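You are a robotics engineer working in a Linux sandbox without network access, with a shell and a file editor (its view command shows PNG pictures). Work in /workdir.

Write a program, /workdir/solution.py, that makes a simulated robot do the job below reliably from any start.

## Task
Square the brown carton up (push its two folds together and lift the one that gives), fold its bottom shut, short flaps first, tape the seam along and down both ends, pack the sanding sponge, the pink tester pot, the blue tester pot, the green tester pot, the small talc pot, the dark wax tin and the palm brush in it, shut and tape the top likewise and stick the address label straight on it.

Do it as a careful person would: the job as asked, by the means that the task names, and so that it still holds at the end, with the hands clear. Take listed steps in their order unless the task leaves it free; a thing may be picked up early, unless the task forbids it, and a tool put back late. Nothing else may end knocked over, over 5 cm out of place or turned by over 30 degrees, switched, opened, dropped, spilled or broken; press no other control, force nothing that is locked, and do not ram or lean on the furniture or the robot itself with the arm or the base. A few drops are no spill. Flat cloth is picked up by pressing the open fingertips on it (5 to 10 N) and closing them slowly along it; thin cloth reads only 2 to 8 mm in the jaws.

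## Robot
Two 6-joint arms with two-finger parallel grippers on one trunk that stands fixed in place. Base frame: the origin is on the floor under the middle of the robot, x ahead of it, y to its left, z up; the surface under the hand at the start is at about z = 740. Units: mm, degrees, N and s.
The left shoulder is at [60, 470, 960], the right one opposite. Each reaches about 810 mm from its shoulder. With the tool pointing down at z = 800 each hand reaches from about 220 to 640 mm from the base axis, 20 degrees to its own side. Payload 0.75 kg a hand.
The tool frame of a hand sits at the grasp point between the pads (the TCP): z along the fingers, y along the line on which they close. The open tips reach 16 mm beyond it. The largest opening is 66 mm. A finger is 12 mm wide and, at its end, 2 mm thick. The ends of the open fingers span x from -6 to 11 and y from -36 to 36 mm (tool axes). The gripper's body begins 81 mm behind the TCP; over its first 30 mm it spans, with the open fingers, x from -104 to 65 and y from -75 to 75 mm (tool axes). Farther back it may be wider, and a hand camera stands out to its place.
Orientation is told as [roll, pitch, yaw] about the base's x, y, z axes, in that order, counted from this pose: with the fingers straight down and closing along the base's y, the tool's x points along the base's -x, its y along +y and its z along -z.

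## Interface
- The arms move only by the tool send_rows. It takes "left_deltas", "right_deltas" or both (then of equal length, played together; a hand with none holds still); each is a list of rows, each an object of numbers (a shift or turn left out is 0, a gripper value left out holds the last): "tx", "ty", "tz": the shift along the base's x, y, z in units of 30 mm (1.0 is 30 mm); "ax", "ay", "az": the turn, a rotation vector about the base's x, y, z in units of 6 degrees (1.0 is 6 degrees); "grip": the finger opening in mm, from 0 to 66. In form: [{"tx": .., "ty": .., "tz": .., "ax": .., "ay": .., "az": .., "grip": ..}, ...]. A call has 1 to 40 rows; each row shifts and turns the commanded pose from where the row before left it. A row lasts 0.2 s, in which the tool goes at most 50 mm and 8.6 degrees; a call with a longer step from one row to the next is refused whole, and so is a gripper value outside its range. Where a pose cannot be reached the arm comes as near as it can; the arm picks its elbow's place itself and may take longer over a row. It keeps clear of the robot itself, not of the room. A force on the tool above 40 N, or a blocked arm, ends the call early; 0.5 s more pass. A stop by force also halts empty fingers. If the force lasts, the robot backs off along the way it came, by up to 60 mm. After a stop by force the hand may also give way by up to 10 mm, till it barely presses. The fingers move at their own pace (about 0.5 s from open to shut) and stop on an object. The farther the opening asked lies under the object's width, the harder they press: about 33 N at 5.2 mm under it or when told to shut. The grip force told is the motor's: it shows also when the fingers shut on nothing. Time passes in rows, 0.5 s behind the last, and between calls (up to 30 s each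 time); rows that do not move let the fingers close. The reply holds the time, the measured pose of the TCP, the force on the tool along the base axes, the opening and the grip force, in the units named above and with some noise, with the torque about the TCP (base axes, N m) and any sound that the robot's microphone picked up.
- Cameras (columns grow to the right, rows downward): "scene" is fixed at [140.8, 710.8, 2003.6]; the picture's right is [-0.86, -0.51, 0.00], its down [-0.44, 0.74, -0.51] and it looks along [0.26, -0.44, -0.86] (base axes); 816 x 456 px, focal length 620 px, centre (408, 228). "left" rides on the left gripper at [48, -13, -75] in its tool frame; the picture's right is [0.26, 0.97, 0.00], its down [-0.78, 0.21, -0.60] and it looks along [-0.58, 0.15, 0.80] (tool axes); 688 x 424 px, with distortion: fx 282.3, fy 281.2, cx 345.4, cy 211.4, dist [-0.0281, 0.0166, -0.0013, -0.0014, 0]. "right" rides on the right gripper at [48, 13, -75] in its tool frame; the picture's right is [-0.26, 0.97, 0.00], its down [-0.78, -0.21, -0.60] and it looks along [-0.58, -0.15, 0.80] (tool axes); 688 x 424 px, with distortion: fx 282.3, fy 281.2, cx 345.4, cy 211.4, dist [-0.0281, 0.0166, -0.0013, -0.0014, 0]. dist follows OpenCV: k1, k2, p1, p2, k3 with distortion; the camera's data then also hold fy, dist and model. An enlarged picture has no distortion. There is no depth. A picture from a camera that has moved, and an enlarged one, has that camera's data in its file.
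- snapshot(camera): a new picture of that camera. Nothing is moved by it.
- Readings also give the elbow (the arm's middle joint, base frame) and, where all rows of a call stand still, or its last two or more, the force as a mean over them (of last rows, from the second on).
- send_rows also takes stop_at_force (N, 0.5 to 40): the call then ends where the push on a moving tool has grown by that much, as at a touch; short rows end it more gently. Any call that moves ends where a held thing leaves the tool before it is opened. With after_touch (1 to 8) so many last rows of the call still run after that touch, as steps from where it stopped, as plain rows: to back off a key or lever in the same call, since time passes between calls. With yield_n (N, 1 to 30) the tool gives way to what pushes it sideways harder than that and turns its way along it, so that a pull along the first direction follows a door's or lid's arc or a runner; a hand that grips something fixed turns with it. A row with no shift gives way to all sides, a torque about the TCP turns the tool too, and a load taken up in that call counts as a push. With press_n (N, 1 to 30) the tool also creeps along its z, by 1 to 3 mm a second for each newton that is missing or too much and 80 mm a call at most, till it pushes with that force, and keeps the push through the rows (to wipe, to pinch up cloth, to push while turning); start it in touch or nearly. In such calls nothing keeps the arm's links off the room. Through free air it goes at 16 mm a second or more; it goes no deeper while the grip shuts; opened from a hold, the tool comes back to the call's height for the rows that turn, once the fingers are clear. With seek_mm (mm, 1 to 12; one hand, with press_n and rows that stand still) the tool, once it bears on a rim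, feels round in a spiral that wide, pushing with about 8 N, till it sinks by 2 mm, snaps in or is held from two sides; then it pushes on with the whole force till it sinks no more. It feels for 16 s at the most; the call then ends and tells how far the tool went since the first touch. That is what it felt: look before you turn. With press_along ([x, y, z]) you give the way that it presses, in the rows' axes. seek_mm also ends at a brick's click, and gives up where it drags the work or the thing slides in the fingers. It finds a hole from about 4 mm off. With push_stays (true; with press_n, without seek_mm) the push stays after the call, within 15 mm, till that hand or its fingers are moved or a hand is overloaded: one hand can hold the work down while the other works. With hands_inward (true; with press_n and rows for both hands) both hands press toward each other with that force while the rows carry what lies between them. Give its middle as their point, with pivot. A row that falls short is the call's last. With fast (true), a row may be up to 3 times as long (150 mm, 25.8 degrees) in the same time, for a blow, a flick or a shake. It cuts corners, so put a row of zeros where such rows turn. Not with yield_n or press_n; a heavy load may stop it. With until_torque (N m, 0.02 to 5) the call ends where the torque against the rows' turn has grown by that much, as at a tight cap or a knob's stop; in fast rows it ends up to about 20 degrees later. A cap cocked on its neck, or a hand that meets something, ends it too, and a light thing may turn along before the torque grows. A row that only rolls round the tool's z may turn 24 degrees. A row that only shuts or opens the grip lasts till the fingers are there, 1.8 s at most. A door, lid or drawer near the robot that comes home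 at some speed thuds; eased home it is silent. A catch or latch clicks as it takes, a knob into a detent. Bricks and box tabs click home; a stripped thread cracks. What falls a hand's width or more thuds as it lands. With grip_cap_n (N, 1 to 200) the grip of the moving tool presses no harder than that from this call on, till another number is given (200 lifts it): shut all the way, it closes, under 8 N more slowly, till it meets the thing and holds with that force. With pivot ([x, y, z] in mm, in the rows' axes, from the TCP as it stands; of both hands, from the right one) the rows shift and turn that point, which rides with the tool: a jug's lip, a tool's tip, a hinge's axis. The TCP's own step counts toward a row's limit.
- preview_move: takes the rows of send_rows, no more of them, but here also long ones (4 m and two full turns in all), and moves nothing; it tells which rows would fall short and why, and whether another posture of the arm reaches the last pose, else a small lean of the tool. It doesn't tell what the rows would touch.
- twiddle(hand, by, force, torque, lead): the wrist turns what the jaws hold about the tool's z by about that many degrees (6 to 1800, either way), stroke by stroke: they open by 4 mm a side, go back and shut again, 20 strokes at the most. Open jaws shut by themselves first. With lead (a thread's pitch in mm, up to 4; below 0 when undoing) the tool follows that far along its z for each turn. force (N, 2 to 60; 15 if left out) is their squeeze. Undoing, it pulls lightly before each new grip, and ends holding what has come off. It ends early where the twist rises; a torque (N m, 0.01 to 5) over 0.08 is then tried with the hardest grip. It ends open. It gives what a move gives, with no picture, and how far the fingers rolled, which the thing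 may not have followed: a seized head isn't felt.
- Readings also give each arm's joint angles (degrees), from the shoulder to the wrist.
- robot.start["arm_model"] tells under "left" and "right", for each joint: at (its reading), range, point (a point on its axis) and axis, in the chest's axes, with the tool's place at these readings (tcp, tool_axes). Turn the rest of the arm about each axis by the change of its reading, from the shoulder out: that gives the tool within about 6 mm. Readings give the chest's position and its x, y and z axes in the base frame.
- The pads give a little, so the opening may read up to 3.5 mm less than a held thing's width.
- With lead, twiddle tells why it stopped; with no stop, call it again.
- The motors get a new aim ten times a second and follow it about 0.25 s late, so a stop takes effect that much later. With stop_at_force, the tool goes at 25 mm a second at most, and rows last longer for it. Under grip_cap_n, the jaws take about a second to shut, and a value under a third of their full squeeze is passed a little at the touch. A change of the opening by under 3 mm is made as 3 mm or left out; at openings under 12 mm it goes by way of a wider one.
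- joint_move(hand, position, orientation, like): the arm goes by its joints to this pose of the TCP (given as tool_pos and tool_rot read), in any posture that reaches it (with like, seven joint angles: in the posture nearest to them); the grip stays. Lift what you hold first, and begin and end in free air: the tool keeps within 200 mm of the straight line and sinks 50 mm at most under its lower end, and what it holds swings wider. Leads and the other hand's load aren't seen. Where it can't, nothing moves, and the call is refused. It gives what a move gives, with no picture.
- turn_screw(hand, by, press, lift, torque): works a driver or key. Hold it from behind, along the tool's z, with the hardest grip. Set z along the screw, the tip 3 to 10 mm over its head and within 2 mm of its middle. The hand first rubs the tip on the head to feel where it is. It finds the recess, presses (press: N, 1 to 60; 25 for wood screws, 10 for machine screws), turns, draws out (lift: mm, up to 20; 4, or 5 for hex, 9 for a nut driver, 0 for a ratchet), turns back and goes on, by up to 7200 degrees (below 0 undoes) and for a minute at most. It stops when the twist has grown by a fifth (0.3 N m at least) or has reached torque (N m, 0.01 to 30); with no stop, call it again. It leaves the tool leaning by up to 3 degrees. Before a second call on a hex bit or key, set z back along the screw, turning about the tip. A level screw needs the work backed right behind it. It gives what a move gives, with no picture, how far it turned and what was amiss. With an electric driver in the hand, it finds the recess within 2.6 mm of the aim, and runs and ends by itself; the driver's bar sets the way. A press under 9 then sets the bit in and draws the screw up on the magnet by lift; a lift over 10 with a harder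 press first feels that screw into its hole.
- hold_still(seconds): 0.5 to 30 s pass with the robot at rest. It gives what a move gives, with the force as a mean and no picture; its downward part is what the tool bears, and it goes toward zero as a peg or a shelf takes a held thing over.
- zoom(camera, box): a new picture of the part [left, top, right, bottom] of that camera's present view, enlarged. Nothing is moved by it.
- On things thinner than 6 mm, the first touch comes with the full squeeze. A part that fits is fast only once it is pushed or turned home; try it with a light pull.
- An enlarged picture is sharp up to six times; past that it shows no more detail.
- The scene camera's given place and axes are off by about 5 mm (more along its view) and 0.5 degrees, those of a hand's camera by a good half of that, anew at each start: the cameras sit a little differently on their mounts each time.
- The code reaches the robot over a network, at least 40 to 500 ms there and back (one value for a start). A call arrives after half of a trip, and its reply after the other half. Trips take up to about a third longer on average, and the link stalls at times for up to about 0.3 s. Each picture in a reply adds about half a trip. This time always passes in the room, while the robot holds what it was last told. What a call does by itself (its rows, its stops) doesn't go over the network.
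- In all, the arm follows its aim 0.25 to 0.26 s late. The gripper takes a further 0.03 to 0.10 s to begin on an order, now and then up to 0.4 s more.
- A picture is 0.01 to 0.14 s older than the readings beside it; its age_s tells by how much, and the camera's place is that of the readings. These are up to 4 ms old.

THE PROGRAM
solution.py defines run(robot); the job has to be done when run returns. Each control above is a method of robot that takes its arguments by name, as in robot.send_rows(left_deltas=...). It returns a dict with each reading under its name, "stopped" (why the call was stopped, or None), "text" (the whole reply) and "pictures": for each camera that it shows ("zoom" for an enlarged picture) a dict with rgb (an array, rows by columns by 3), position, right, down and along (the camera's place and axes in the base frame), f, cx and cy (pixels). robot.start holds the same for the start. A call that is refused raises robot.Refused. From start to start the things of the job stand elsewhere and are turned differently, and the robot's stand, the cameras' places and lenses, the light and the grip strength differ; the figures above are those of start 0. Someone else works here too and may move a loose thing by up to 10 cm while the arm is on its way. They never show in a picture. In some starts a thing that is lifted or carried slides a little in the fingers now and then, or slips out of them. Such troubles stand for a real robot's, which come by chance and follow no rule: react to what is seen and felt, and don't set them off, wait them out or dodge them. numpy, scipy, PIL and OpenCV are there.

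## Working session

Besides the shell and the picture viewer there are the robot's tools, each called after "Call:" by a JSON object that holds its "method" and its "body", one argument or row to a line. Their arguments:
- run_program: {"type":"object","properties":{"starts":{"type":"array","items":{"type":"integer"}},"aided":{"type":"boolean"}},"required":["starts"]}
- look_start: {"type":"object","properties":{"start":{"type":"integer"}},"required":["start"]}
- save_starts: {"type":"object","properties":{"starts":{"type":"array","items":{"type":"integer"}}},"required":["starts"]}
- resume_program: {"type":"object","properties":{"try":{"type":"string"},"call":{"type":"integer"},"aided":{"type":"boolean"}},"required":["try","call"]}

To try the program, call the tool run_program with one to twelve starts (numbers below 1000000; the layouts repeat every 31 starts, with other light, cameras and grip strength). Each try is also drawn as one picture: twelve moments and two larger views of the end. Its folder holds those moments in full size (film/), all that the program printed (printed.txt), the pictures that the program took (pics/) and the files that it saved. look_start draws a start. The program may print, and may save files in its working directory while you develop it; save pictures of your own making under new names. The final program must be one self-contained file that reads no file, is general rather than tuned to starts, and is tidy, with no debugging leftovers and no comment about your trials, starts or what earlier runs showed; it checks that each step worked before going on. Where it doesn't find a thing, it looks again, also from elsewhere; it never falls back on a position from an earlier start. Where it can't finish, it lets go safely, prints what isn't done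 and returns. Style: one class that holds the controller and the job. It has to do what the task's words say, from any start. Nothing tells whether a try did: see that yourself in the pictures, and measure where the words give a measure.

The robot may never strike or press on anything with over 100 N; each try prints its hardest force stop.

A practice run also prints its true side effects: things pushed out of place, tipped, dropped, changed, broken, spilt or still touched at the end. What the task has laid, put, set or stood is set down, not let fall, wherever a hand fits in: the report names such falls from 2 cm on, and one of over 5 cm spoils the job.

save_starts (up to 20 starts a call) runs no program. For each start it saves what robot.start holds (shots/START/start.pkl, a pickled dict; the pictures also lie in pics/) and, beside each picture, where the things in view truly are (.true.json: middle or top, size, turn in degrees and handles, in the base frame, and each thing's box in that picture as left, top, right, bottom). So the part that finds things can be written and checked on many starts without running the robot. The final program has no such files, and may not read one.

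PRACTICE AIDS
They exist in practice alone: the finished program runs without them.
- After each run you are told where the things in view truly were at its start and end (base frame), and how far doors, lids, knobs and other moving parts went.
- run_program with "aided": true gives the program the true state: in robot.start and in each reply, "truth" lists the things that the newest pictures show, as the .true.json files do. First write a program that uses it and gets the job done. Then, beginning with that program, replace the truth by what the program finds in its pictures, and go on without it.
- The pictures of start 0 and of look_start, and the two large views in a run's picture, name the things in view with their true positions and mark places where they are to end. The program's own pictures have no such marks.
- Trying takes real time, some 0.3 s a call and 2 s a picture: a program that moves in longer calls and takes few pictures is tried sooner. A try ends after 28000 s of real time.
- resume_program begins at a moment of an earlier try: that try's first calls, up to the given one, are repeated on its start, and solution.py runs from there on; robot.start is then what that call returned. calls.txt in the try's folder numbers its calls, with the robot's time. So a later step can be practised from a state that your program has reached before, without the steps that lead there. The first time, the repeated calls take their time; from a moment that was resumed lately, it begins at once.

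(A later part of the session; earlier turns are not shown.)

Call:
{"method": "run_program", "body": {
  "starts": [0,4,6,19,9,13,3,11],
  "aided": true
}}

```text
start 0: the program ran to its end; ended at 305 s after 155 calls; force stops 0; side effects: none; picture: runs/082_start0/film.png
truly, at the start (base frame, mm): brown carton middle [466.0, 40.0, 742.0], turned -84.0 degrees; sanding sponge middle [517.0, 231.0, 752.0], turned -39.0 degrees; brown carton inside top [417.0, 35.0, 828.0], turned -84.0 degrees; pink tester pot middle [483.0, 456.0, 762.0], turned 118.0 degrees; blue tester pot middle [331.0, 322.0, 762.0], turned 44.0 degrees; green tester pot middle [592.0, 429.0, 762.0], turned -174.0 degrees; small talc pot middle [499.0, 344.0, 762.0], turned -23.0 degrees; dark wax tin middle [393.0, 428.0, 753.0], turned -122.0 degrees; palm brush middle [426.0, 249.0, 761.0], turned -180.0 degrees; address label middle [571.0, -461.0, 815.0], turned -91.0 degrees; brown carton left bottom flap middle [368.0, 64.0, 749.0], turned to 0.0 degrees (shut 90.0, open 0.0); brown carton front bottom flap middle [368.0, 29.0, 742.0], turned to 0.0 degrees (shut 90.0, open 0.0); brown carton left wall middle [462.0, 75.0, 749.0], turned to 2.0 degrees (shut 90.0, open 0.0); brown carton back bottom flap middle [387.0, -140.0, 752.0], turned to 0.0 degrees (shut 90.0, open 0.0); brown carton back wall middle [486.0, -129.0, 752.0], turned to 178.0 degrees (shut 90.0, open 0.0); brown carton left top flap middle [557.0, 86.0, 749.0], turned to 0.0 degrees (shut 90.0, open 0.0)
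truly, at the end (base frame, mm): brown carton middle [460.0, 53.0, 742.0], turned -93.0 degrees; sanding sponge middle [516.0, 238.0, 752.0], turned -35.0 degrees; brown carton inside top [411.0, 56.0, 828.0], turned -93.0 degrees; pink tester pot middle [483.0, 456.0, 762.0], turned 118.0 degrees; blue tester pot middle [331.0, 322.0, 762.0], turned 44.0 degrees; green tester pot middle [592.0, 429.0, 762.0], turned -174.0 degrees; small talc pot middle [499.0, 344.0, 762.0], turned -23.0 degrees; dark wax tin middle [393.0, 428.0, 753.0], turned -122.0 degrees; palm brush middle [425.0, 275.0, 761.0], turned 174.0 degrees; address label middle [571.0, -461.0, 815.0], turned -91.0 degrees; cross rail middle [512.0, 580.0, 746.0], turned 0.0 degrees; drying board middle [512.0, 690.0, 747.0], turned -90.0 degrees; cross rail middle [512.0, 524.0, 746.0], turned 0.0 degrees; rose apron middle [545.0, 690.0, 766.0], turned -90.0 degrees
truly, parts that move: brown carton left bottom flap turns from 90 (shut) to 0 (open) degrees: 0 at the start, -0.3 to 0.1 on the way, -0 at the end; brown carton front bottom flap turns from 90 (shut) to 0 (open) degrees: 0 at the start, 0 to 0.5 on the way, 0.2 at the end; brown carton left wall turns from 90 (shut) to 0 (open) degrees: 2 at the start, 2 to 2.1 on the way, 2 at the end; brown carton back bottom flap turns from 90 (shut) to 0 (open) degrees: 0 at the start, 0 to 0.5 on the way, 0.4 at the end; brown carton back wall turns from 90 (shut) to 0 (open) degrees: 178 at the start, 178 to 178 on the way, 178 at the end; brown carton left top flap turns from 90 (shut) to 0 (open) degrees: 0 at the start, 0 to 0.1 on the way, 0.1 at the end; brown carton right bottom flap turns from 90 (shut) to 0 (open) degrees: -0 at the start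, -0.1 to -0 on the way, -0 at the end; brown carton right wall turns from 90 (shut) to 0 (open) degrees: 2 at the start, 2 to 2 on the way, 2 at the end
Trouble: the carton has not stayed square
Trouble: the carton has not stayed square
Trouble: the carton has not stayed square
Not done: square the carton up; stand it bottom up

start 4: the program ran to its end; ended at 341 s after 173 calls; force stops 0; side effects: none; picture: runs/082_start4/film.png
truly, at the start (base frame, mm): sanding sponge middle [475.0, 435.0, 752.0], turned 151.0 degrees; brown carton inside top [297.0, 23.0, 828.0], turned -75.0 degrees; pink tester pot middle [547.0, 264.0, 762.0], turned -83.0 degrees; blue tester pot middle [547.0, 151.0, 762.0], turned 158.0 degrees; green tester pot middle [325.0, 410.0, 762.0], turned -167.0 degrees; small talc pot middle [248.0, 285.0, 762.0], turned 22.0 degrees; dark wax tin middle [356.0, 255.0, 753.0], turned -67.0 degrees; palm brush middle [450.0, 240.0, 761.0], turned -112.0 degrees; address label middle [444.0, -463.0, 815.0], turned -89.0 degrees; brown carton left wall middle [335.0, 70.0, 749.0], turned to 2.0 degrees (shut 90.0, open 0.0); brown carton left top flap middle [427.0, 95.0, 749.0], turned to 0.0 degrees (shut 90.0, open 0.0); brown carton left bottom flap middle [244.0, 44.0, 749.0], turned to 0.0 degrees (shut 90.0, open 0.0); brown carton front top flap middle [440.0, 62.0, 742.0], turned to 0.0 degrees (shut 90.0, open 0.0); brown carton front bottom flap middle [249.0, 10.0, 742.0], turned to 0.0 degrees (shut 90.0, open 0.0); brown carton back wall middle [390.0, -128.0, 752.0], turned to 178.0 degrees (shut 90.0, open 0.0); brown carton back top flap middle [485.0, -102.0, 752.0], turned to 0.0 degrees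 (shut 90.0, open 0.0)
truly, at the end (base frame, mm): brown carton middle [291.0, 20.0, 881.0], turned -88.0 degrees; sanding sponge middle [475.0, 435.0, 752.0], turned 151.0 degrees; brown carton inside top [378.0, 23.0, 931.0], turned -88.0 degrees; pink tester pot middle [547.0, 264.0, 762.0], turned -83.0 degrees; blue tester pot middle [389.0, 353.0, 762.0], turned 159.0 degrees; green tester pot middle [325.0, 410.0, 762.0], turned -167.0 degrees; small talc pot middle [248.0, 285.0, 762.0], turned 22.0 degrees; dark wax tin middle [321.0, 255.0, 753.0], turned -29.0 degrees; palm brush middle [450.0, 240.0, 761.0], turned -112.0 degrees; address label middle [444.0, -463.0, 815.0], turned -89.0 degrees; rose apron middle [305.0, 690.0, 766.0], turned -90.0 degrees; rose apron middle [375.0, 690.0, 766.0], turned -90.0 degrees; cross rail middle [412.0, 580.0, 746.0], turned 0.0 degrees; rose apron middle [445.0, 690.0, 766.0], turned -90.0 degrees; drying board middle [412.0, 690.0, 747.0], turned -90.0 degrees; cross rail middle [412.0, 524.0, 746.0], turned 0.0 degrees
truly, parts that move: brown carton left wall turns from 90 (shut) to 0 (open) degrees: 2 at the start, 2 to 135 on the way, 86.5 at the end; brown carton left top flap turns from 90 (shut) to 0 (open) degrees: 0 at the start, 0 to 0 on the way, 0 at the end; brown carton left bottom flap turns from 90 (shut) to 0 (open) degrees: 0 at the start, -15.3 to 1.7 on the way, -3.9 at the end; brown carton front top flap turns from 90 (shut) to 0 (open) degrees: 0 at the start, 0 to 0 on the way, 0 at the end; brown carton front bottom flap turns from 90 (shut) to 0 (open) degrees: 0 at the start, 0 to 0.2 on the way, 0.2 at the end; brown carton back wall turns from 90 (shut) to 0 (open) degrees: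 178 at the start, 45 to 178 on the way, 92.7 at the end; brown carton back top flap turns from 90 (shut) to 0 (open) degrees: 0 at the start, 0 to 0 on the way, 0 at the end; brown carton back bottom flap turns from 90 (shut) to 0 (open) degrees: 0 at the start, -0.6 to 0.6 on the way, -0.5 at the end
Trouble: an arm cannot get there
Trouble: the carton is not to be seen
Trouble: the carton is not to be seen
Not done: stand it bottom up; crease the bottom's

start 6: the program ran to its end; ended at 374 s after 192 calls; force stops 1, the hardest at 40 N; side effects: none; picture: runs/082_start6/film.png
truly, at the start (base frame, mm): sanding sponge middle [463.0, 418.0, 752.0], turned 6.0 degrees; brown carton inside top [242.0, -32.0, 828.0], turned -68.0 degrees; pink tester pot middle [306.0, 299.0, 762.0], turned 102.0 degrees; blue tester pot middle [436.0, 298.0, 762.0], turned -174.0 degrees; green tester pot middle [267.0, 189.0, 762.0], turned -129.0 degrees; small talc pot middle [331.0, 371.0, 762.0], turned 175.0 degrees; dark wax tin middle [218.0, 309.0, 753.0], turned -44.0 degrees; palm brush middle [396.0, 178.0, 761.0], turned -45.0 degrees; address label middle [447.0, -517.0, 815.0], turned -94.0 degrees; brown carton left top flap middle [362.0, 55.0, 749.0], turned to 0.0 degrees (shut 90.0, open 0.0); brown carton front top flap middle [379.0, 24.0, 742.0], turned to 0.0 degrees (shut 90.0, open 0.0); brown carton left wall middle [274.0, 19.0, 749.0], turned to 2.0 degrees (shut 90.0, open 0.0); brown carton left bottom flap middle [186.0, -17.0, 749.0], turned to 0.0 degrees (shut 90.0, open 0.0); brown carton back top flap middle [444.0, -133.0, 752.0], turned to 0.0 degrees (shut 90.0, open 0.0); brown carton back wall middle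 [353.0, -170.0, 752.0], turned to 178.0 degrees (shut 90.0, open 0.0); cross rail middle [362.0, 474.0, 746.0], turned 0.0 degrees
truly, at the end (base frame, mm): brown carton middle [352.0, 27.0, 881.0], turned -107.0 degrees; sanding sponge middle [463.0, 418.0, 752.0], turned 6.0 degrees; brown carton inside top [435.0, 2.0, 931.0], turned -107.0 degrees; pink tester pot middle [306.0, 299.0, 762.0], turned 102.0 degrees; blue tester pot middle [436.0, 298.0, 762.0], turned -174.0 degrees; green tester pot middle [267.0, 189.0, 762.0], turned -129.0 degrees; small talc pot middle [331.0, 371.0, 762.0], turned 175.0 degrees; dark wax tin middle [218.0, 309.0, 753.0], turned -44.0 degrees; palm brush middle [382.0, 253.0, 759.0], turned -107.0 degrees; address label middle [447.0, -517.0, 815.0], turned -94.0 degrees; rose apron middle [255.0, 640.0, 766.0], turned -90.0 degrees; rose apron middle [325.0, 640.0, 766.0], turned -90.0 degrees; rose apron middle [395.0, 640.0, 766.0], turned -90.0 degrees; drying board middle [362.0, 640.0, 747.0], turned -90.0 degrees; cross rail middle [362.0, 530.0, 746.0], turned 0.0 degrees; rose apron middle [465.0, 640.0, 766.0], turned -90.0 degrees
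truly, parts that move: brown carton left top flap turns from 90 (shut) to 0 (open) degrees: 0 at the start, -1.7 to 2.8 on the way, 2.8 at the end; brown carton front top flap turns from 90 (shut) to 0 (open) degrees: 0 at the start, -0.5 to 0 on the way, -0.5 at the end; brown carton left wall turns from 90 (shut) to 0 (open) degrees: 2 at the start, 2 to 135 on the way, 84.8 at the end; brown carton left bottom flap turns from 90 (shut) to 0 (open) degrees: 0 at the start, -54.8 to 4.3 on the way, -22.4 at the end; brown carton back top flap turns from 90 (shut) to 0 (open) degrees: 0 at the start, 0 to 0 on the way, 0 at the end; brown carton back wall turns from 90 (shut) to 0 (open) degrees: 178 at the start, 45 to 178 on the way, 109.4 at the end; brown carton front bottom flap turns from 90 (shut) to 0 (open) degrees: 0 at the start, 0 to 34.9 on the way, 15.9 at the end; brown carton back bottom flap turns from 90 (shut) to 0 (open) degrees: 0 at the start, -0.6 to 0.5 on the way, -0.6 at the end
Trouble: the palm brush is not in the hand
Trouble: an arm cannot get there
Trouble: the carton is not to be seen
Trouble: the carton is not to be seen
Not done: stand it bottom up; crease the bottom's

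start 19: the program ran to its end; ended at 617 s after 278 calls; force stops 3, the hardest at 46 N; side effects: none; picture: runs/082_start19/film.png
truly, at the start (base frame, mm): sanding sponge middle [485.0, 250.0, 752.0], turned -97.0 degrees; brown carton inside top [230.0, 67.0, 828.0], turned -74.0 degrees; pink tester pot middle [224.0, 267.0, 762.0], turned 93.0 degrees; blue tester pot middle [309.0, 405.0, 762.0], turned 76.0 degrees; green tester pot middle [542.0, -66.0, 762.0], turned -38.0 degrees; small talc pot middle [223.0, 360.0, 762.0], turned -171.0 degrees; dark wax tin middle [324.0, 304.0, 753.0], turned 54.0 degrees; palm brush middle [411.0, 349.0, 761.0], turned -129.0 degrees; address label middle [401.0, -413.0, 815.0], turned -95.0 degrees; brown carton back wall middle [325.0, -82.0, 752.0], turned to 178.0 degrees (shut 90.0, open 0.0); brown carton back top flap middle [420.0, -54.0, 752.0], turned to 0.0 degrees (shut 90.0, open 0.0); brown carton front top flap middle [373.0, 109.0, 742.0], turned to 0.0 degrees (shut 90.0, open 0.0); brown carton left top flap middle [359.0, 142.0, 749.0], turned to 0.0 degrees (shut 90.0, open 0.0); brown carton left wall middle [268.0, 115.0, 749.0], turned to 2.0 degrees (shut 90.0, open 0.0); brown carton back bottom flap middle [231.0, -109.0, 752.0], turned to 0.0 degrees (shut 90.0, open 0.0); brown carton front bottom flap middle [183.0, 54.0, 742.0], turned to 0.0 degrees (shut 90.0, open 0.0)
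truly, at the end (base frame, mm): brown carton middle [435.0, 133.0, 881.0], turned 178.0 degrees; sanding sponge middle [409.0, 469.0, 752.0], turned -97.0 degrees; brown carton inside top [432.0, 47.0, 931.0], turned 178.0 degrees; pink tester pot middle [224.0, 267.0, 762.0], turned 93.0 degrees; blue tester pot middle [309.0, 405.0, 762.0], turned 76.0 degrees; green tester pot middle [468.0, 293.0, 762.0], turned -68.0 degrees; small talc pot middle [223.0, 360.0, 762.0], turned -171.0 degrees; dark wax tin middle [309.0, 307.0, 753.0], turned 84.0 degrees; palm brush middle [406.0, 347.0, 761.0], turned -129.0 degrees; address label middle [401.0, -413.0, 815.0], turned -95.0 degrees; rose apron middle [255.0, 740.0, 766.0], turned -90.0 degrees; rose apron middle [325.0, 740.0, 766.0], turned -90.0 degrees; cross rail middle [362.0, 630.0, 746.0], turned 0.0 degrees; cross rail middle [362.0, 574.0, 746.0], turned 0.0 degrees; rose apron middle [395.0, 740.0, 766.0], turned -90.0 degrees; drying board middle [362.0, 740.0, 747.0], turned -90.0 degrees
truly, parts that move: brown carton back wall turns from 90 (shut) to 0 (open) degrees: 178 at the start, 45 to 178 on the way, 84.9 at the end; brown carton back top flap turns from 90 (shut) to 0 (open) degrees: 0 at the start, -8.5 to 3.3 on the way, -5 at the end; brown carton front top flap turns from 90 (shut) to 0 (open) degrees: 0 at the start, -3.3 to 0 on the way, -3.3 at the end; brown carton left top flap turns from 90 (shut) to 0 (open) degrees: 0 at the start, -1.2 to 9.5 on the way, 9.5 at the end; brown carton left wall turns from 90 (shut) to 0 (open) degrees: 2 at the start, 2 to 135 on the way, 95.1 at the end; brown carton back bottom flap turns from 90 (shut) to 0 (open) degrees: 0 at the start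, 0 to 43.6 on the way, 23.1 at the end; brown carton front bottom flap turns from 90 (shut) to 0 (open) degrees: 0 at the start, -1.6 to 5.6 on the way, -0.4 at the end; brown carton left bottom flap turns from 90 (shut) to 0 (open) degrees: 0 at the start, -19 to 4.5 on the way, -10.3 at the end
Trouble: a short flap has sprung up again
Trouble: stopped in row 10 (right hand): the forc
Trouble: a short flap has sprung up again
Not done: shut and tape the bottom; turn the carto

start 9: the program ran to its end; ended at 371 s after 199 calls; force stops 1, the hardest at 40 N; side effects: none; picture: runs/082_start9/film.png
truly, at the start (base frame, mm): brown carton middle [427.0, 141.0, 742.0], turned -87.0 degrees; sanding sponge middle [427.0, 377.0, 752.0], turned 69.0 degrees; brown carton inside top [377.0, 139.0, 828.0], turned -87.0 degrees; pink tester pot middle [332.0, 340.0, 762.0], turned -96.0 degrees; blue tester pot middle [435.0, 478.0, 762.0], turned 137.0 degrees; green tester pot middle [331.0, 558.0, 762.0], turned 155.0 degrees; small talc pot middle [517.0, 519.0, 762.0], turned -69.0 degrees; dark wax tin middle [302.0, 414.0, 753.0], turned -56.0 degrees; palm brush middle [270.0, 278.0, 761.0], turned 70.0 degrees; address label middle [518.0, -369.0, 815.0], turned -87.0 degrees; brown carton back bottom flap middle [337.0, -34.0, 752.0], turned to 0.0 degrees (shut 90.0, open 0.0); brown carton front bottom flap middle [328.0, 136.0, 742.0], turned to 0.0 degrees (shut 90.0, open 0.0); brown carton left bottom flap middle [330.0, 171.0, 749.0], turned to 0.0 degrees (shut 90.0, open 0.0); brown carton back wall middle [436.0, -28.0, 752.0], turned to 178.0 degrees (shut 90.0, open 0.0); brown carton left wall middle [425.0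, 176.0, 749.0], turned to 2.0 degrees (shut 90.0, open 0.0); brown carton back top flap middle [534.0, -23.0, 752.0], turned to 0.0 degrees (shut 90.0, open 0.0)
truly, at the end (base frame, mm): brown carton middle [459.0, 157.0, 742.0], turned -92.0 degrees; sanding sponge middle [445.0, 384.0, 752.0], turned -174.0 degrees; brown carton inside top [409.0, 158.0, 828.0], turned -92.0 degrees; pink tester pot middle [332.0, 340.0, 762.0], turned -96.0 degrees; blue tester pot middle [435.0, 478.0, 762.0], turned 137.0 degrees; green tester pot middle [331.0, 558.0, 762.0], turned 155.0 degrees; small talc pot middle [517.0, 519.0, 762.0], turned -69.0 degrees; dark wax tin middle [302.0, 414.0, 753.0], turned -56.0 degrees; palm brush middle [422.0, 548.0, 761.0], turned 71.0 degrees; address label middle [518.0, -369.0, 815.0], turned -87.0 degrees; cross rail middle [462.0, 624.0, 746.0], turned 0.0 degrees; cross rail middle [462.0, 680.0, 746.0], turned 0.0 degrees
truly, parts that move: brown carton back bottom flap turns from 90 (shut) to 0 (open) degrees: 0 at the start, 0 to 0.6 on the way, 0.3 at the end; brown carton front bottom flap turns from 90 (shut) to 0 (open) degrees: 0 at the start, 0 to 0.2 on the way, 0 at the end; brown carton left bottom flap turns from 90 (shut) to 0 (open) degrees: 0 at the start, 0 to 0.2 on the way, 0.2 at the end; brown carton back wall turns from 90 (shut) to 0 (open) degrees: 178 at the start, 159 to 178 on the way, 178 at the end; brown carton left wall turns from 90 (shut) to 0 (open) degrees: 2 at the start, 2 to 21 on the way, 2 at the end; brown carton back top flap turns from 90 (shut) to 0 (open) degrees: 0 at the start, 0 to 0.4 on the way, 0.4 at the end; brown carton left top flap turns from 90 (shut) to 0 (open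) degrees: 0 at the start, 0 to 0.2 on the way, 0.2 at the end; brown carton front top flap turns from 90 (shut) to 0 (open) degrees: 0 at the start, 0 to 0 on the way, -0 at the end
Trouble: the carton has not stayed square
Trouble: the carton has not stayed square
Trouble: the carton has not stayed square
Not done: square the carton up; stand it bottom up

start 13: the program ran to its end; ended at 1502 s after 776 calls; force stops 6, the hardest at 40 N; side effects: kit gun on the floor; picture: runs/082_start13/film.png
truly, at the start (base frame, mm): brown carton middle [497.0, 155.0, 742.0], turned -90.0 degrees; sanding sponge middle [635.0, 355.0, 752.0], turned -87.0 degrees; brown carton inside top [447.0, 155.0, 828.0], turned -90.0 degrees; pink tester pot middle [465.0, 517.0, 762.0], turned -90.0 degrees; blue tester pot middle [392.0, 321.0, 762.0], turned -49.0 degrees; green tester pot middle [542.0, 340.0, 762.0], turned -78.0 degrees; small talc pot middle [397.0, 482.0, 762.0], turned 75.0 degrees; dark wax tin middle [477.0, 430.0, 753.0], turned -98.0 degrees; palm brush middle [585.0, 459.0, 761.0], turned -68.0 degrees; address label middle [572.0, -360.0, 815.0], turned -90.0 degrees; brown carton back bottom flap middle [398.0, -15.0, 752.0], turned to 0.0 degrees (shut 90.0, open 0.0); brown carton front bottom flap middle [398.0, 155.0, 742.0], turned to 0.0 degrees (shut 90.0, open 0.0); brown carton left bottom flap middle [402.0, 190.0, 749.0], turned to 0.0 degrees (shut 90.0, open 0.0); brown carton back wall middle [497.0, -15.0, 752.0], turned to 178.0 degrees (shut 90.0, open 0.0); cross rail middle [512.0, 624.0, 746.0], turned 0.0 degrees; brown carton left wall middle [497.0, 190.0, 749.0], turned to 2.0 degrees (shut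 90.0, open 0.0)
truly, at the end (base frame, mm): brown carton middle [502.0, 25.0, 797.0], turned -45.0 degrees; address label middle [572.0, -360.0, 815.0], turned -90.0 degrees; brown carton front top flap middle [471.0, -6.0, 853.0], turned to 90.3 degrees (shut 90.0, open 0.0); brown carton left top flap middle [388.0, 18.0, 849.0], turned to 90.3 degrees (shut 90.0, open 0.0); brown carton right top flap middle [498.0, -96.0, 848.0], turned to 91.2 degrees (shut 90.0, open 0.0); brown carton back top flap middle [414.0, -72.0, 853.0], turned to 90.0 degrees (shut 90.0, open 0.0); brown carton left wall middle [356.0, 47.0, 797.0], turned to 87.7 degrees (shut 90.0, open 0.0); brown carton right wall middle [529.0, -125.0, 797.0], turned to 87.7 degrees (shut 90.0, open 0.0); brown carton back wall middle [384.0, -103.0, 797.0], turned to 92.3 degrees (shut 90.0, open 0.0); carton leaflet middle [789.0, 290.0, 873.0], turned -90.0 degrees
truly, parts that move: brown carton back bottom flap turns from 90 (shut) to 0 (open) degrees: 0 at the start, -1.4 to 90.3 on the way, 90 at the end; brown carton front bottom flap turns from 90 (shut) to 0 (open) degrees: 0 at the start, -1.5 to 90.3 on the way, 90 at the end; brown carton left bottom flap turns from 90 (shut) to 0 (open) degrees: 0 at the start, -19.8 to 148.3 on the way, 89.8 at the end; brown carton back wall turns from 90 (shut) to 0 (open) degrees: 178 at the start, 45 to 178 on the way, 92.3 at the end; brown carton left wall turns from 90 (shut) to 0 (open) degrees: 2 at the start, 2 to 135 on the way, 87.7 at the end; brown carton left top flap turns from 90 (shut) to 0 (open) degrees: 0 at the start, -48.4 to 148 on the way, 90.3 at the end; brown carton right wall turns from 90 (shut) to 0 (open) degrees: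 2 at the start, 2 to 135 on the way, 87.7 at the end; brown carton right bottom flap turns from 90 (shut) to 0 (open) degrees: -0 at the start, -20.7 to 150.1 on the way, 89.8 at the end
Trouble: the carton has not stayed square
Trouble: the carton has not stayed square
Trouble: the tape has not taken
Trouble: an arm cannot get there
Trouble: stopped in row 5 (right hand): the force

start 3: the program ran to its end; ended at 373 s after 173 calls; force stops 1, the hardest at 40 N; side effects: none; picture: runs/082_start3/film.png
truly, at the start (base frame, mm): brown carton middle [418.0, 109.0, 742.0], turned -86.0 degrees; sanding sponge middle [488.0, 319.0, 752.0], turned -6.0 degrees; brown carton inside top [369.0, 105.0, 828.0], turned -86.0 degrees; pink tester pot middle [324.0, 516.0, 762.0], turned 64.0 degrees; blue tester pot middle [363.0, 295.0, 762.0], turned 177.0 degrees; green tester pot middle [240.0, 81.0, 762.0], turned 88.0 degrees; small talc pot middle [275.0, 312.0, 762.0], turned -33.0 degrees; dark wax tin middle [332.0, 414.0, 753.0], turned -13.0 degrees; palm brush middle [534.0, 476.0, 761.0], turned 103.0 degrees; address label middle [471.0, -411.0, 815.0], turned -90.0 degrees; brown carton back bottom flap middle [333.0, -68.0, 752.0], turned to 0.0 degrees (shut 90.0, open 0.0); brown carton back wall middle [431.0, -60.0, 752.0], turned to 178.0 degrees (shut 90.0, open 0.0); brown carton front bottom flap middle [320.0, 102.0, 742.0], turned to 0.0 degrees (shut 90.0, open 0.0); brown carton left bottom flap middle [321.0, 137.0, 749.0], turned to 0.0 degrees (shut 90.0, open 0.0); brown carton left wall middle [415.0, 144.0, 749.0], turned to 2.0 degrees (shut 90.0, open 0.0); brown carton back top flap middle [530.0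, -53.0, 752.0], turned to 0.0 degrees (shut 90.0, open 0.0)
truly, at the end (base frame, mm): sanding sponge middle [488.0, 319.0, 752.0], turned -6.0 degrees; brown carton inside top [377.0, 71.0, 828.0], turned -83.0 degrees; pink tester pot middle [324.0, 516.0, 762.0], turned 64.0 degrees; blue tester pot middle [438.0, 391.0, 762.0], turned -153.0 degrees; green tester pot middle [396.0, 486.0, 762.0], turned 149.0 degrees; small talc pot middle [275.0, 312.0, 762.0], turned -33.0 degrees; dark wax tin middle [332.0, 414.0, 753.0], turned -13.0 degrees; palm brush middle [534.0, 476.0, 761.0], turned 103.0 degrees; address label middle [471.0, -411.0, 815.0], turned -90.0 degrees; rose apron middle [305.0, 740.0, 766.0], turned -90.0 degrees; rose apron middle [375.0, 740.0, 766.0], turned -90.0 degrees; cross rail middle [412.0, 630.0, 746.0], turned 0.0 degrees; cross rail middle [412.0, 574.0, 746.0], turned 0.0 degrees; rose apron middle [445.0, 740.0, 766.0], turned -90.0 degrees; drying board middle [412.0, 740.0, 747.0], turned -90.0 degrees; rose apron middle [515.0, 740.0, 766.0], turned -90.0 degrees
truly, parts that move: brown carton back bottom flap turns from 90 (shut) to 0 (open) degrees: 0 at the start, 0 to 0.5 on the way, 0.3 at the end; brown carton back wall turns from 90 (shut) to 0 (open) degrees: 178 at the start, 177.9 to 178 on the way, 177.9 at the end; brown carton front bottom flap turns from 90 (shut) to 0 (open) degrees: 0 at the start, 0 to 0.6 on the way, 0.6 at the end; brown carton left bottom flap turns from 90 (shut) to 0 (open) degrees: 0 at the start, -0.3 to 0.3 on the way, -0.3 at the end; brown carton left wall turns from 90 (shut) to 0 (open) degrees: 2 at the start, 2 to 2.1 on the way, 2 at the end; brown carton back top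 flap turns from 90 (shut) to 0 (open) degrees: 0 at the start, 0 to 0 on the way, 0 at the end; brown carton left top flap turns from 90 (shut) to 0 (open) degrees: 0 at the start, 0 to 0.3 on the way, 0.1 at the end; brown carton right bottom flap turns from 90 (shut) to 0 (open) degrees: -0 at the start, -0.1 to -0 on the way, 0 at the end
Trouble: the carton has not stayed square
Trouble: the carton has not stayed square
Trouble: the carton has not stayed square
Not done: square the carton up; stand it bottom up

start 11: the program ran to its end; ended at 186 s after 85 calls; force stops 0; side effects: none; picture: runs/082_start11/film.png
truly, at the start (base frame, mm): brown carton middle [411.0, 27.0, 742.0], turned -82.0 degrees; sanding sponge middle [585.0, 229.0, 752.0], turned -102.0 degrees; brown carton inside top [362.0, 20.0, 828.0], turned -82.0 degrees; pink tester pot middle [473.0, 328.0, 762.0], turned 84.0 degrees; blue tester pot middle [422.0, 233.0, 762.0], turned -136.0 degrees; green tester pot middle [376.0, 329.0, 762.0], turned -69.0 degrees; small talc pot middle [486.0, 448.0, 762.0], turned 139.0 degrees; dark wax tin middle [368.0, 420.0, 753.0], turned -72.0 degrees; palm brush middle [653.0, 337.0, 761.0], turned -95.0 degrees; address label middle [530.0, -466.0, 815.0], turned -96.0 degrees; brown carton front bottom flap middle [313.0, 13.0, 742.0], turned to 0.0 degrees (shut 90.0, open 0.0); brown carton left bottom flap middle [312.0, 49.0, 749.0], turned to 0.0 degrees (shut 90.0, open 0.0); brown carton left wall middle [406.0, 62.0, 749.0], turned to 2.0 degrees (shut 90.0, open 0.0); brown carton back bottom flap middle [337.0, -155.0, 752.0], turned to 0.0 degrees (shut 90.0, open 0.0); brown carton back wall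 middle [435.0, -141.0, 752.0], turned to 178.0 degrees (shut 90.0, open 0.0); brown carton front top flap middle [509.0, 41.0, 742.0], turned to 0.0 degrees (shut 90.0, open 0.0)
truly, at the end (base frame, mm): brown carton middle [411.0, 27.0, 742.0], turned -82.0 degrees; sanding sponge middle [643.0, 160.0, 752.0], turned -97.0 degrees; brown carton inside top [362.0, 20.0, 828.0], turned -82.0 degrees; pink tester pot middle [473.0, 328.0, 762.0], turned 84.0 degrees; blue tester pot middle [422.0, 233.0, 762.0], turned -136.0 degrees; green tester pot middle [376.0, 329.0, 762.0], turned -69.0 degrees; small talc pot middle [486.0, 448.0, 762.0], turned 139.0 degrees; dark wax tin middle [368.0, 420.0, 753.0], turned -72.0 degrees; palm brush middle [653.0, 337.0, 761.0], turned -95.0 degrees; address label middle [530.0, -466.0, 815.0], turned -96.0 degrees; rose apron middle [405.0, 690.0, 766.0], turned -90.0 degrees; rose apron middle [475.0, 690.0, 766.0], turned -90.0 degrees; cross rail middle [512.0, 580.0, 746.0], turned 0.0 degrees; drying board middle [512.0, 690.0, 747.0], turned -90.0 degrees; cross rail middle [512.0, 524.0, 746.0], turned 0.0 degrees; rose apron middle [545.0, 690.0, 766.0], turned -90.0 degrees
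truly, parts that move: brown carton front bottom flap turns from 90 (shut) to 0 (open) degrees: 0 at the start, 0 to 0 on the way, 0 at the end; brown carton left bottom flap turns from 90 (shut) to 0 (open) degrees: 0 at the start, 0 to 0 on the way, 0 at the end; brown carton left wall turns from 90 (shut) to 0 (open) degrees: 2 at the start, 2 to 2 on the way, 2 at the end; brown carton back bottom flap turns from 90 (shut) to 0 (open) degrees: 0 at the start, 0 to 0 on the way, 0 at the end; brown carton back wall turns from 90 (shut) to 0 (open) degrees: 178 at the start, 178 to 178 on the way, 178 at the end; brown carton front top flap turns from 90 (shut) to 0 (open) degrees: 0 at the start, 0 to 0 on the way, 0 at the end; brown carton left top flap turns from 90 (shut) to 0 (open) degrees: 0 at the start, 0 to 0 on the way, 0 at the end; brown carton right bottom flap turns from 90 (shut) to 0 (open) degrees: -0 at the start, -0 to -0 on the way, -0 at the end
Trouble: an arm cannot get there
Trouble: an arm cannot get there
Trouble: an arm cannot get there
Not done: square the carton up; stand it bottom up
```

```bash
cd /workdir; cat src/p_fold.py
```

```text
    # ---- Squaring up and standing ----

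    def drag_flat(self):
        """Slides the flat carton under two fingertips to where the hands get at its folds."""
        spot = self.flat_spot()

        def fingers(rim, yaw, up=60.0, force=np.zeros(3)):
            tips = {hand: rim + SIDE[hand] * 150 * heading(yaw) + (11 + up) * EZ for hand in HANDS}
            return {hand: (tip, reaching(hand, tip, 14), force) for hand, tip in tips.items()}

        for _ in range(3):
            if norm(self.carton.rim - spot) < 16 and abs(self.carton.yaw + 90) < 5:
                return
            rim, yaw = self.approach(fingers, 0)
            pull = 2 * unit(spot - rim)
            self.move(fingers(rim, yaw, 8), step=15)
            self.settle(*HANDS, tries=1)
            self.move(*[fingers(rim, yaw, 8)] * 5, fingers(rim, yaw, 8, pull), fingers(spot, -90, 8, pull), step=6, rest=2, press_n=4, press_along=[0, 0, -1])
            self.dev_rep('dragged')
            self.move(fingers(spot, -90, 80), step=15)
            self.settle(*HANDS)
            self.expect(rim=spot, yaw=-90.0)
            self.find_carton()

    def push_folds(self):
        """Pushes the two folds together, lifts the one that gives and bends the walls past square."""
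        start = self.carton.skew if self.carton.skew > 6 else 2.0

        def folds(rim, yaw, angle, slide=0.0):
            u, v = level_axes(yaw)
            front = rim - 30 * v + (slide - HALF_WIDTH * cos_sin(start)[0]) * u
            return front - 124 * u, front + 122 * u + 170 * (cos_sin(angle)[0] * u + cos_sin(angle)[1] * EZ * (angle > 3))

        def beside(rim, yaw, up=70.0):
            (u, v), (left, right) = level_axes(yaw), folds(rim, yaw, start)
            return {"left": (left - 15 * u + up * EZ, axes(leaning(u, 14), u)), "right": (right + 16 * u + up * EZ, tilted(-v, u, 8, 10, 1))}

        rim, yaw = self.approach(beside, 0)
        u, v = level_axes(yaw)
        self.move(beside(rim, yaw, 14), step=15)
        self.settle(*HANDS)
        self.move(beside(rim, yaw, 3.5), step=4)

        def push(force, angle, slide=0.0, lean=14.0, roll=0.0, lift=0.0):
            left, right = folds(rim, yaw, angle, slide)
            squeeze = unit(right - left) * force
            return {"left": (left, axes(leaning(u, lean), u) @ about_z(roll), squeeze - 4 * EZ),
                    "right": (right, tilted(-v, u, 8, 10, 1), EZ * lift - squeeze)}

        touching = {hand: shifted(pose[:2], 3 * EZ) for hand, pose in push(0, start).items()}
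        self.move(touching, push(6, start, lift=-2), step=3, rest=2)
        self.dev_rep('touch')
        if start < 10:
            span = norm(self.pose("left")[0] - self.pose("right")[0])
            self.move(push(16, start), push(20, 5, lift=4), push(22, 10, lift=4), step=5, rest=4)
            self.dev_rep(22)
            self.dev_see('10')
            for force in (20, 23, 24):
                self.move(push(force, 20, lift=2), step=5, rest=3)
                self.dev_rep(force)
                if norm(self.pose("left")[0] - self.pose("right")[0]) < span - 4:
                    break
            else:
                self.move(push(10, 5), step=8)
                raise Mishap("neither fold gives")
        self.move(*(push(*args) for args in ((12, 24, 5), (8, 35, 20, 22), (5, 50, 45, 32, 90)) if args[1] > min(start, 49)), step=8)
        self.dev_see('50')
        middle = rim + (110 - HALF_WIDTH * cos_sin(start)[0]) * u

        def bend(angle, levelled, lean):
            c, s = cos_sin(angle)
            tip = turn(v * np.degrees(np.arctan2(170 * s, 240 + 170 * c)) * levelled)
            left, right = tip @ (-240 * u), tip @ (170 * (c * u + s * EZ))
            hinge = middle - 30 * v - u * ((left + right) @ u) / 2
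            return {"left": (hinge + left - 2 * u + 2 * EZ, axes(leaning(u, lean), -v), 2 * u),
                    "right": (hinge + right - 4 * EZ, tilted(-v, u, 0, 10, 1), -2 * u)}

        self.move(*(bend(*args) for args in ((60, .5, 35), (75, .8, 38), (90, 1, 40), (105, 1, 45), (120, 1, 50), (135, 1, 55))), step=8, rest=20)
        self.dev_see('over')
        self.move(*(bend(*args) for args in ((120, .9, 55), (105, .6, 55), (95, .3, 55), (85, .1, 50), (75, 0, 50), (60, 0, 50))), step=10)
        self.shift(left=-20 * u + 25 * EZ, right=40 * u + 50 * EZ)
        self.shift(left=-20 * u + 130 * EZ, right=20 * u + 30 * EZ)
        self.expect(rim=middle, skew=85.0)

    def square_up(self):
        if self.carton.skew < 6:
            for name in GOODS:
                if min(self.out_of_the_way(middle[None])[0] - radius for middle, radius in discs(name, self.goods[name])) < 0:
                    self.relocate(name)
            self.drag_flat()
        if self.carton.skew < 65:
            self.push_folds()
        self.find_carton({"skew": 55.0}, {"skew": 25.0}, {"skew": 2.0})
        if self.carton.skew < 65:
            raise Mishap("the carton has not stayed square")

    def stand(self):
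        """Takes the lying carton by the short flaps that face the robot and stands it on its other end."""
        spot, up = self.work_spot(INVERTED), (HALF_WIDTH + 4.5) * EZ

        def tipping(rim, yaw, tilt):
            for tipped in range(0, 91, 15):
                share, (c, s) = tipped / 90, cos_sin(tipped)
                middle = at_height(rim + (spot - rim) * share, TABLE + 140 * s + 88 * c + 25)
                yield stand_grip(middle, yaw + (-90 - yaw) * share, tipped, tilt, 20 * share)

        def worth(tilt):
            ways = [stand_grip(self.carton.rim + up, self.carton.yaw, 0, tilt), *tipping(*self.carton[:2], tilt)]
            return min(20, *(self.ease(hand, [way[hand] for way in ways], 0, ("goods", "carton", "arm")) for hand in HANDS))

        tilt = max((32, 36, 40, 44, 48, 52), key=worth)
        self.dev_log('tilt', tilt, worth(tilt))
        rim, yaw = self.approach(lambda rim, yaw: shifted_way(stand_grip(rim + up, yaw, 0, 55, back=90), 50 * EZ), 56)
        self.move(stand_grip(rim + up, yaw, 0, tilt, back=65))
        self.settle(*HANDS)
        self.move(stand_grip(rim + up, yaw, 0, tilt), step=12)
        self.settle(*HANDS, tries=1)
        self.pinch_flaps(*HANDS)
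        self.set_down = self.lower_carton
        self.move(*tipping(rim, yaw, tilt), step=15)
        self.settle(*HANDS)
        middle = spot - HALF_HEIGHT * EZ
        self.move(stand_grip(middle - EZ, -90, 90, tilt, 20), step=4, rest=1)
        self.set_down = None
        self.grip(left=30, right=30)
        self.move(stand_grip(middle, -90, 90, 22, 5), stand_grip(middle, -90, 90, 7, 5, depth=-25), step=15, grips=dict.fromkeys(HANDS, 40))
        self.expect(Carton(spot, -90.0, 90.0, np.array([-8.0, -8.0, 0, 0])))
        self.find_carton({"rim": at_height(spot, LYING)})
        if self.carton.rim[2] != INVERTED:
            raise Mishap("the carton has not stayed on its end")

    def pinch_flaps(self, *hands):
        self.grip(**dict.fromkeys(hands, 0))
        self.dev_rep('pinched')
        if not all(1.2 < self.gap(hand) < 9 for hand in hands):
            raise Mishap("a hand has missed its flap")

    def lower_carton(self):
        self.set_down = None
        depth = min(self.pose(hand)[0][2] for hand in HANDS) - TABLE - 60
        self.move({hand: shifted(self.planned(hand), -min(depth, 60) * EZ) for hand in HANDS}, step=4, stop_at_force=8)

    # ---- Folding ----

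    def carry_by_short_flaps(self):
        """Takes the standing carton by its short flaps to the work spot and keeps hold of them; gives that spot."""
        spot = self.work_spot(self.carton.rim[2])

        def both(rim, yaw, fold=-10.0, radius=115.0):
            return {hand: short_flap_grip(rim, yaw, hand, fold, -20, radius) for hand in HANDS}

        rim, yaw = self.approach(both, 56)
        self.move(both(rim, yaw, -3, 50), step=12)
        self.settle(*HANDS)
        self.pinch_flaps(*HANDS)
        carrying = [both(rim + (spot - rim) * share + 5 * EZ, yaw + (-90 - yaw) * share, -3, 50) for share in (0, 0.5, 1)]
        self.move(*carrying, both(spot, -90, -3, 50), step=15)
        self.expect(rim=spot, yaw=-90.0)
        return spot

    def crease_short_flaps(self):
        """Starts the crease of each short flap while the other hand steadies the carton."""
        spot = self.carry_by_short_flaps()

        def hold(hand, fold, radius=50.0):
            return {hand: short_flap_grip(spot, -90, hand, fold, -20 - 0.4 * max(fold - 10, 0) * (hand == "right"), radius)}

        self.move({**hold("left", 15), **hold("right", -14)})
        for hand in HANDS:
            self.move(*(hold(hand, fold) for fold in (15, 30, 42, 18)), step=10)
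            self.grip(**{hand: 30})
            self.move(hold(hand, 18, 110), shifted_way(hold(hand, -20, 110), 30 * EZ - 40 * SIDE[hand] * EY), step=20)
        self.expect(folds=np.array([10.0, 10.0, 0, 0]))
        self.find_carton()

    def tuck_short_flaps(self):
        """Bends both short flaps so far in that they spring back no higher than level."""
        splay = np.clip(-min(self.carton.folds[:2]), 0, 30)

        def push(rim, yaw, fold=-splay, lean=35.0, off=50.0, lift=75.0):
            inward = {hand: -SIDE[hand] * heading(yaw) for hand in HANDS}
            return {hand: (on_flap(rim - HALF_LENGTH * way + (lift - 3.5) * EZ, way, fold, 62, off), axes(leaning(way, lean), way))
                    for hand, way in inward.items()}

        rim, yaw = self.approach(push, 40)
        bends = [push(rim, yaw, fold, lean, 6, 0)
                 for fold, lean in ((15, 35), (30, 33), (50, 30), (70, 30), (90, 30), (110, 25), (125, 18), (140, 10), (150, 5), (158, 0))]
        self.move(push(rim, yaw, lift=20), push(rim, yaw, off=24, lift=0), step=15)
        self.settle(*HANDS)
        self.move(*bends, step=8)
        self.reading = self.robot.hold_still(seconds=25)
        self.dev_rep('tucked')
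        self.dev_see('in')
        self.move(*bends[-2:3:-1], push(rim, yaw, 70, 30, 25, 0), push(rim, yaw, 50, 30, 25, 60), step=15)
        longs = self.carton.folds[2:]
        self.expect(folds=np.array([90, 90, *longs]))
        self.find_carton({"folds": np.array([30, 90, *longs])}, {"folds": np.array([90, 30, *longs])})
        if min(self.carton.folds[:2]) < 55:
            raise Mishap("a short flap has sprung up again")

    def take_long_flaps(self, hands):
        """Takes hold of upright long flaps, the far one with the left hand; with both hands, carries the carton to the gun."""
        splays = np.clip(-self.carton.folds[2:], -30, 30)

        def hold(rim, yaw, radius=110.0, out=1.4):
            (u, v), lean = level_axes(yaw), 20 + 0.2 * (radius - 32)
            poses = {"left": (rim + (HALF_WIDTH + out * splays[1]) * v - 45 * u + radius * EZ, tilted(-u, v, lean, 0, 1)),
                     "right": (rim - (HALF_WIDTH + out * splays[0]) * v + 58 * u + (radius + 15) * EZ, tilted(u, v, 20, 0, -1))}
            return {hand: poses[hand] for hand in hands}

        rim, yaw = self.approach(hold, 56)
        self.move(hold(rim, yaw, 60, 1.2), hold(rim, yaw, 32, 0.6), step=12)
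        self.settle(*hands)
        self.pinch_flaps(*hands)
        if hands == HANDS:
            spot, new_yaw = self.taping_spot(rim[2])
            carrying = [hold(rim + (spot - rim) * share + 2 * EZ, yaw + (new_yaw - yaw) * share**0.6, 32, 0) for share in np.linspace(0, 1, 9)]
            self.move(hold(rim, yaw, 32, 0), *carrying, hold(spot, new_yaw, 32, 0), step=15)
            self.settle(*HANDS, tries=1)
            self.expect(rim=spot, yaw=new_yaw)
            self.dev_see('carried')
            self.grip(right=30)
            self.move({"right": hold(spot, new_yaw, 100, 0)["right"]}, step=15)

    def fold_long_flaps(self):
        """The right hand folds the near flap; the left, which holds the far one, folds that and takes over both."""
        (rim, yaw, _, folds), holding = self.carton, self.planned("left")
        (u, v), first = level_axes(yaw), folds[2] if folds[2] > 30 else 0.0

        def near(fold, radius=70.0, off=3.0, effort=1.0):
            push = flap_force(v, fold, radius) * effort
            return {"right": (on_flap(rim - HALF_WIDTH * v + 20 * u, v, fold, radius, off), tilted(u, v, 25, -17, -1), push),
                    "left": (*holding, -v * (push @ v))}

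        def far(fold, lean, radius, opening, effort=1.0):
            point = on_flap(rim + HALF_WIDTH * v - 45 * u, -v, fold, radius, 3)
            return {"left": (*by_finger(point, tilted(-u, v, 20, -lean, 1), v, opening), flap_force(-v, fold, radius) * effort)}

        clear = 20 + max(-folds[2], 0)
        self.swing({"right": near(0, 115, clear + 5)["right"][:2]}, {"right": 0})
        self.move(near(first, 70, clear, 0), step=15)
        self.settle("right")
        self.move(*(near(fold) for fold in np.linspace(first, 90, 7)), step=7)
        self.move({"right": (*self.planned("right"), -18 * EZ)}, step=6, rest=2)
        self.dev_see('pressed')
        self.move(far(20, 20, 32, 6, 0), far(35, 35, 32, 6, 0), step=8)
        self.grip(left=28)
        self.move(far(25, 20, 70, 28, 0), step=12)
        self.move(*(far(fold, lean, 71, 28) for fold, lean in ((40, 15), (55, 10), (72, 5), (90, 0))), step=7)
        self.move({"left": (*self.planned("left"), -24 * EZ), "right": self.planned("right")}, step=6, rest=2)
        self.shift(right=80 * EZ + 30 * u - 40 * v)

    def press_long_flaps(self):
        """Presses both long flaps, which lean inward, down with the left hand's open fingers."""
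        def above(rim, yaw, up=100.0, force=0.0):
            u, v = level_axes(yaw)
            return {"left": (rim - 45 * u + up * EZ, tilted(-u, v, 20, 0, 1), -force * EZ)}

        rim, yaw = self.approach(lambda rim, yaw: {"left": above(rim, yaw)["left"][:2]}, 66)
        self.settle("left")
        self.move(above(rim, yaw, 50), above(rim, yaw, 20, 12), step=6)
        self.move(above(rim, yaw, 3, 20), step=4, rest=2, grips={"left": 28})

    def shut_long_flaps(self):
        """Folds the long flaps and leaves the left hand on both, across the seam."""
        near, far = self.carton.folds[2:]
        if far > 30:
            self.press_long_flaps()
        else:
            self.take_long_flaps(HANDS if near < 30 else ("left",))
            self.fold_long_flaps()
        self.dev_see('shut')
        self.dev_rep('shut')
        self.expect(folds=np.full(4, 90.0))
        self.find_carton({"folds": np.array([90, 90, 45.0, 90])}, {"folds": np.array([90, 90, 90, 45.0])}, hands=("right",))
        if min(self.carton.folds[2:]) < 68 or abs(self.pose("left")[0][2] - self.carton.rim[2] - 3) > 14:
            raise Mishap("the long flaps are not down")
```

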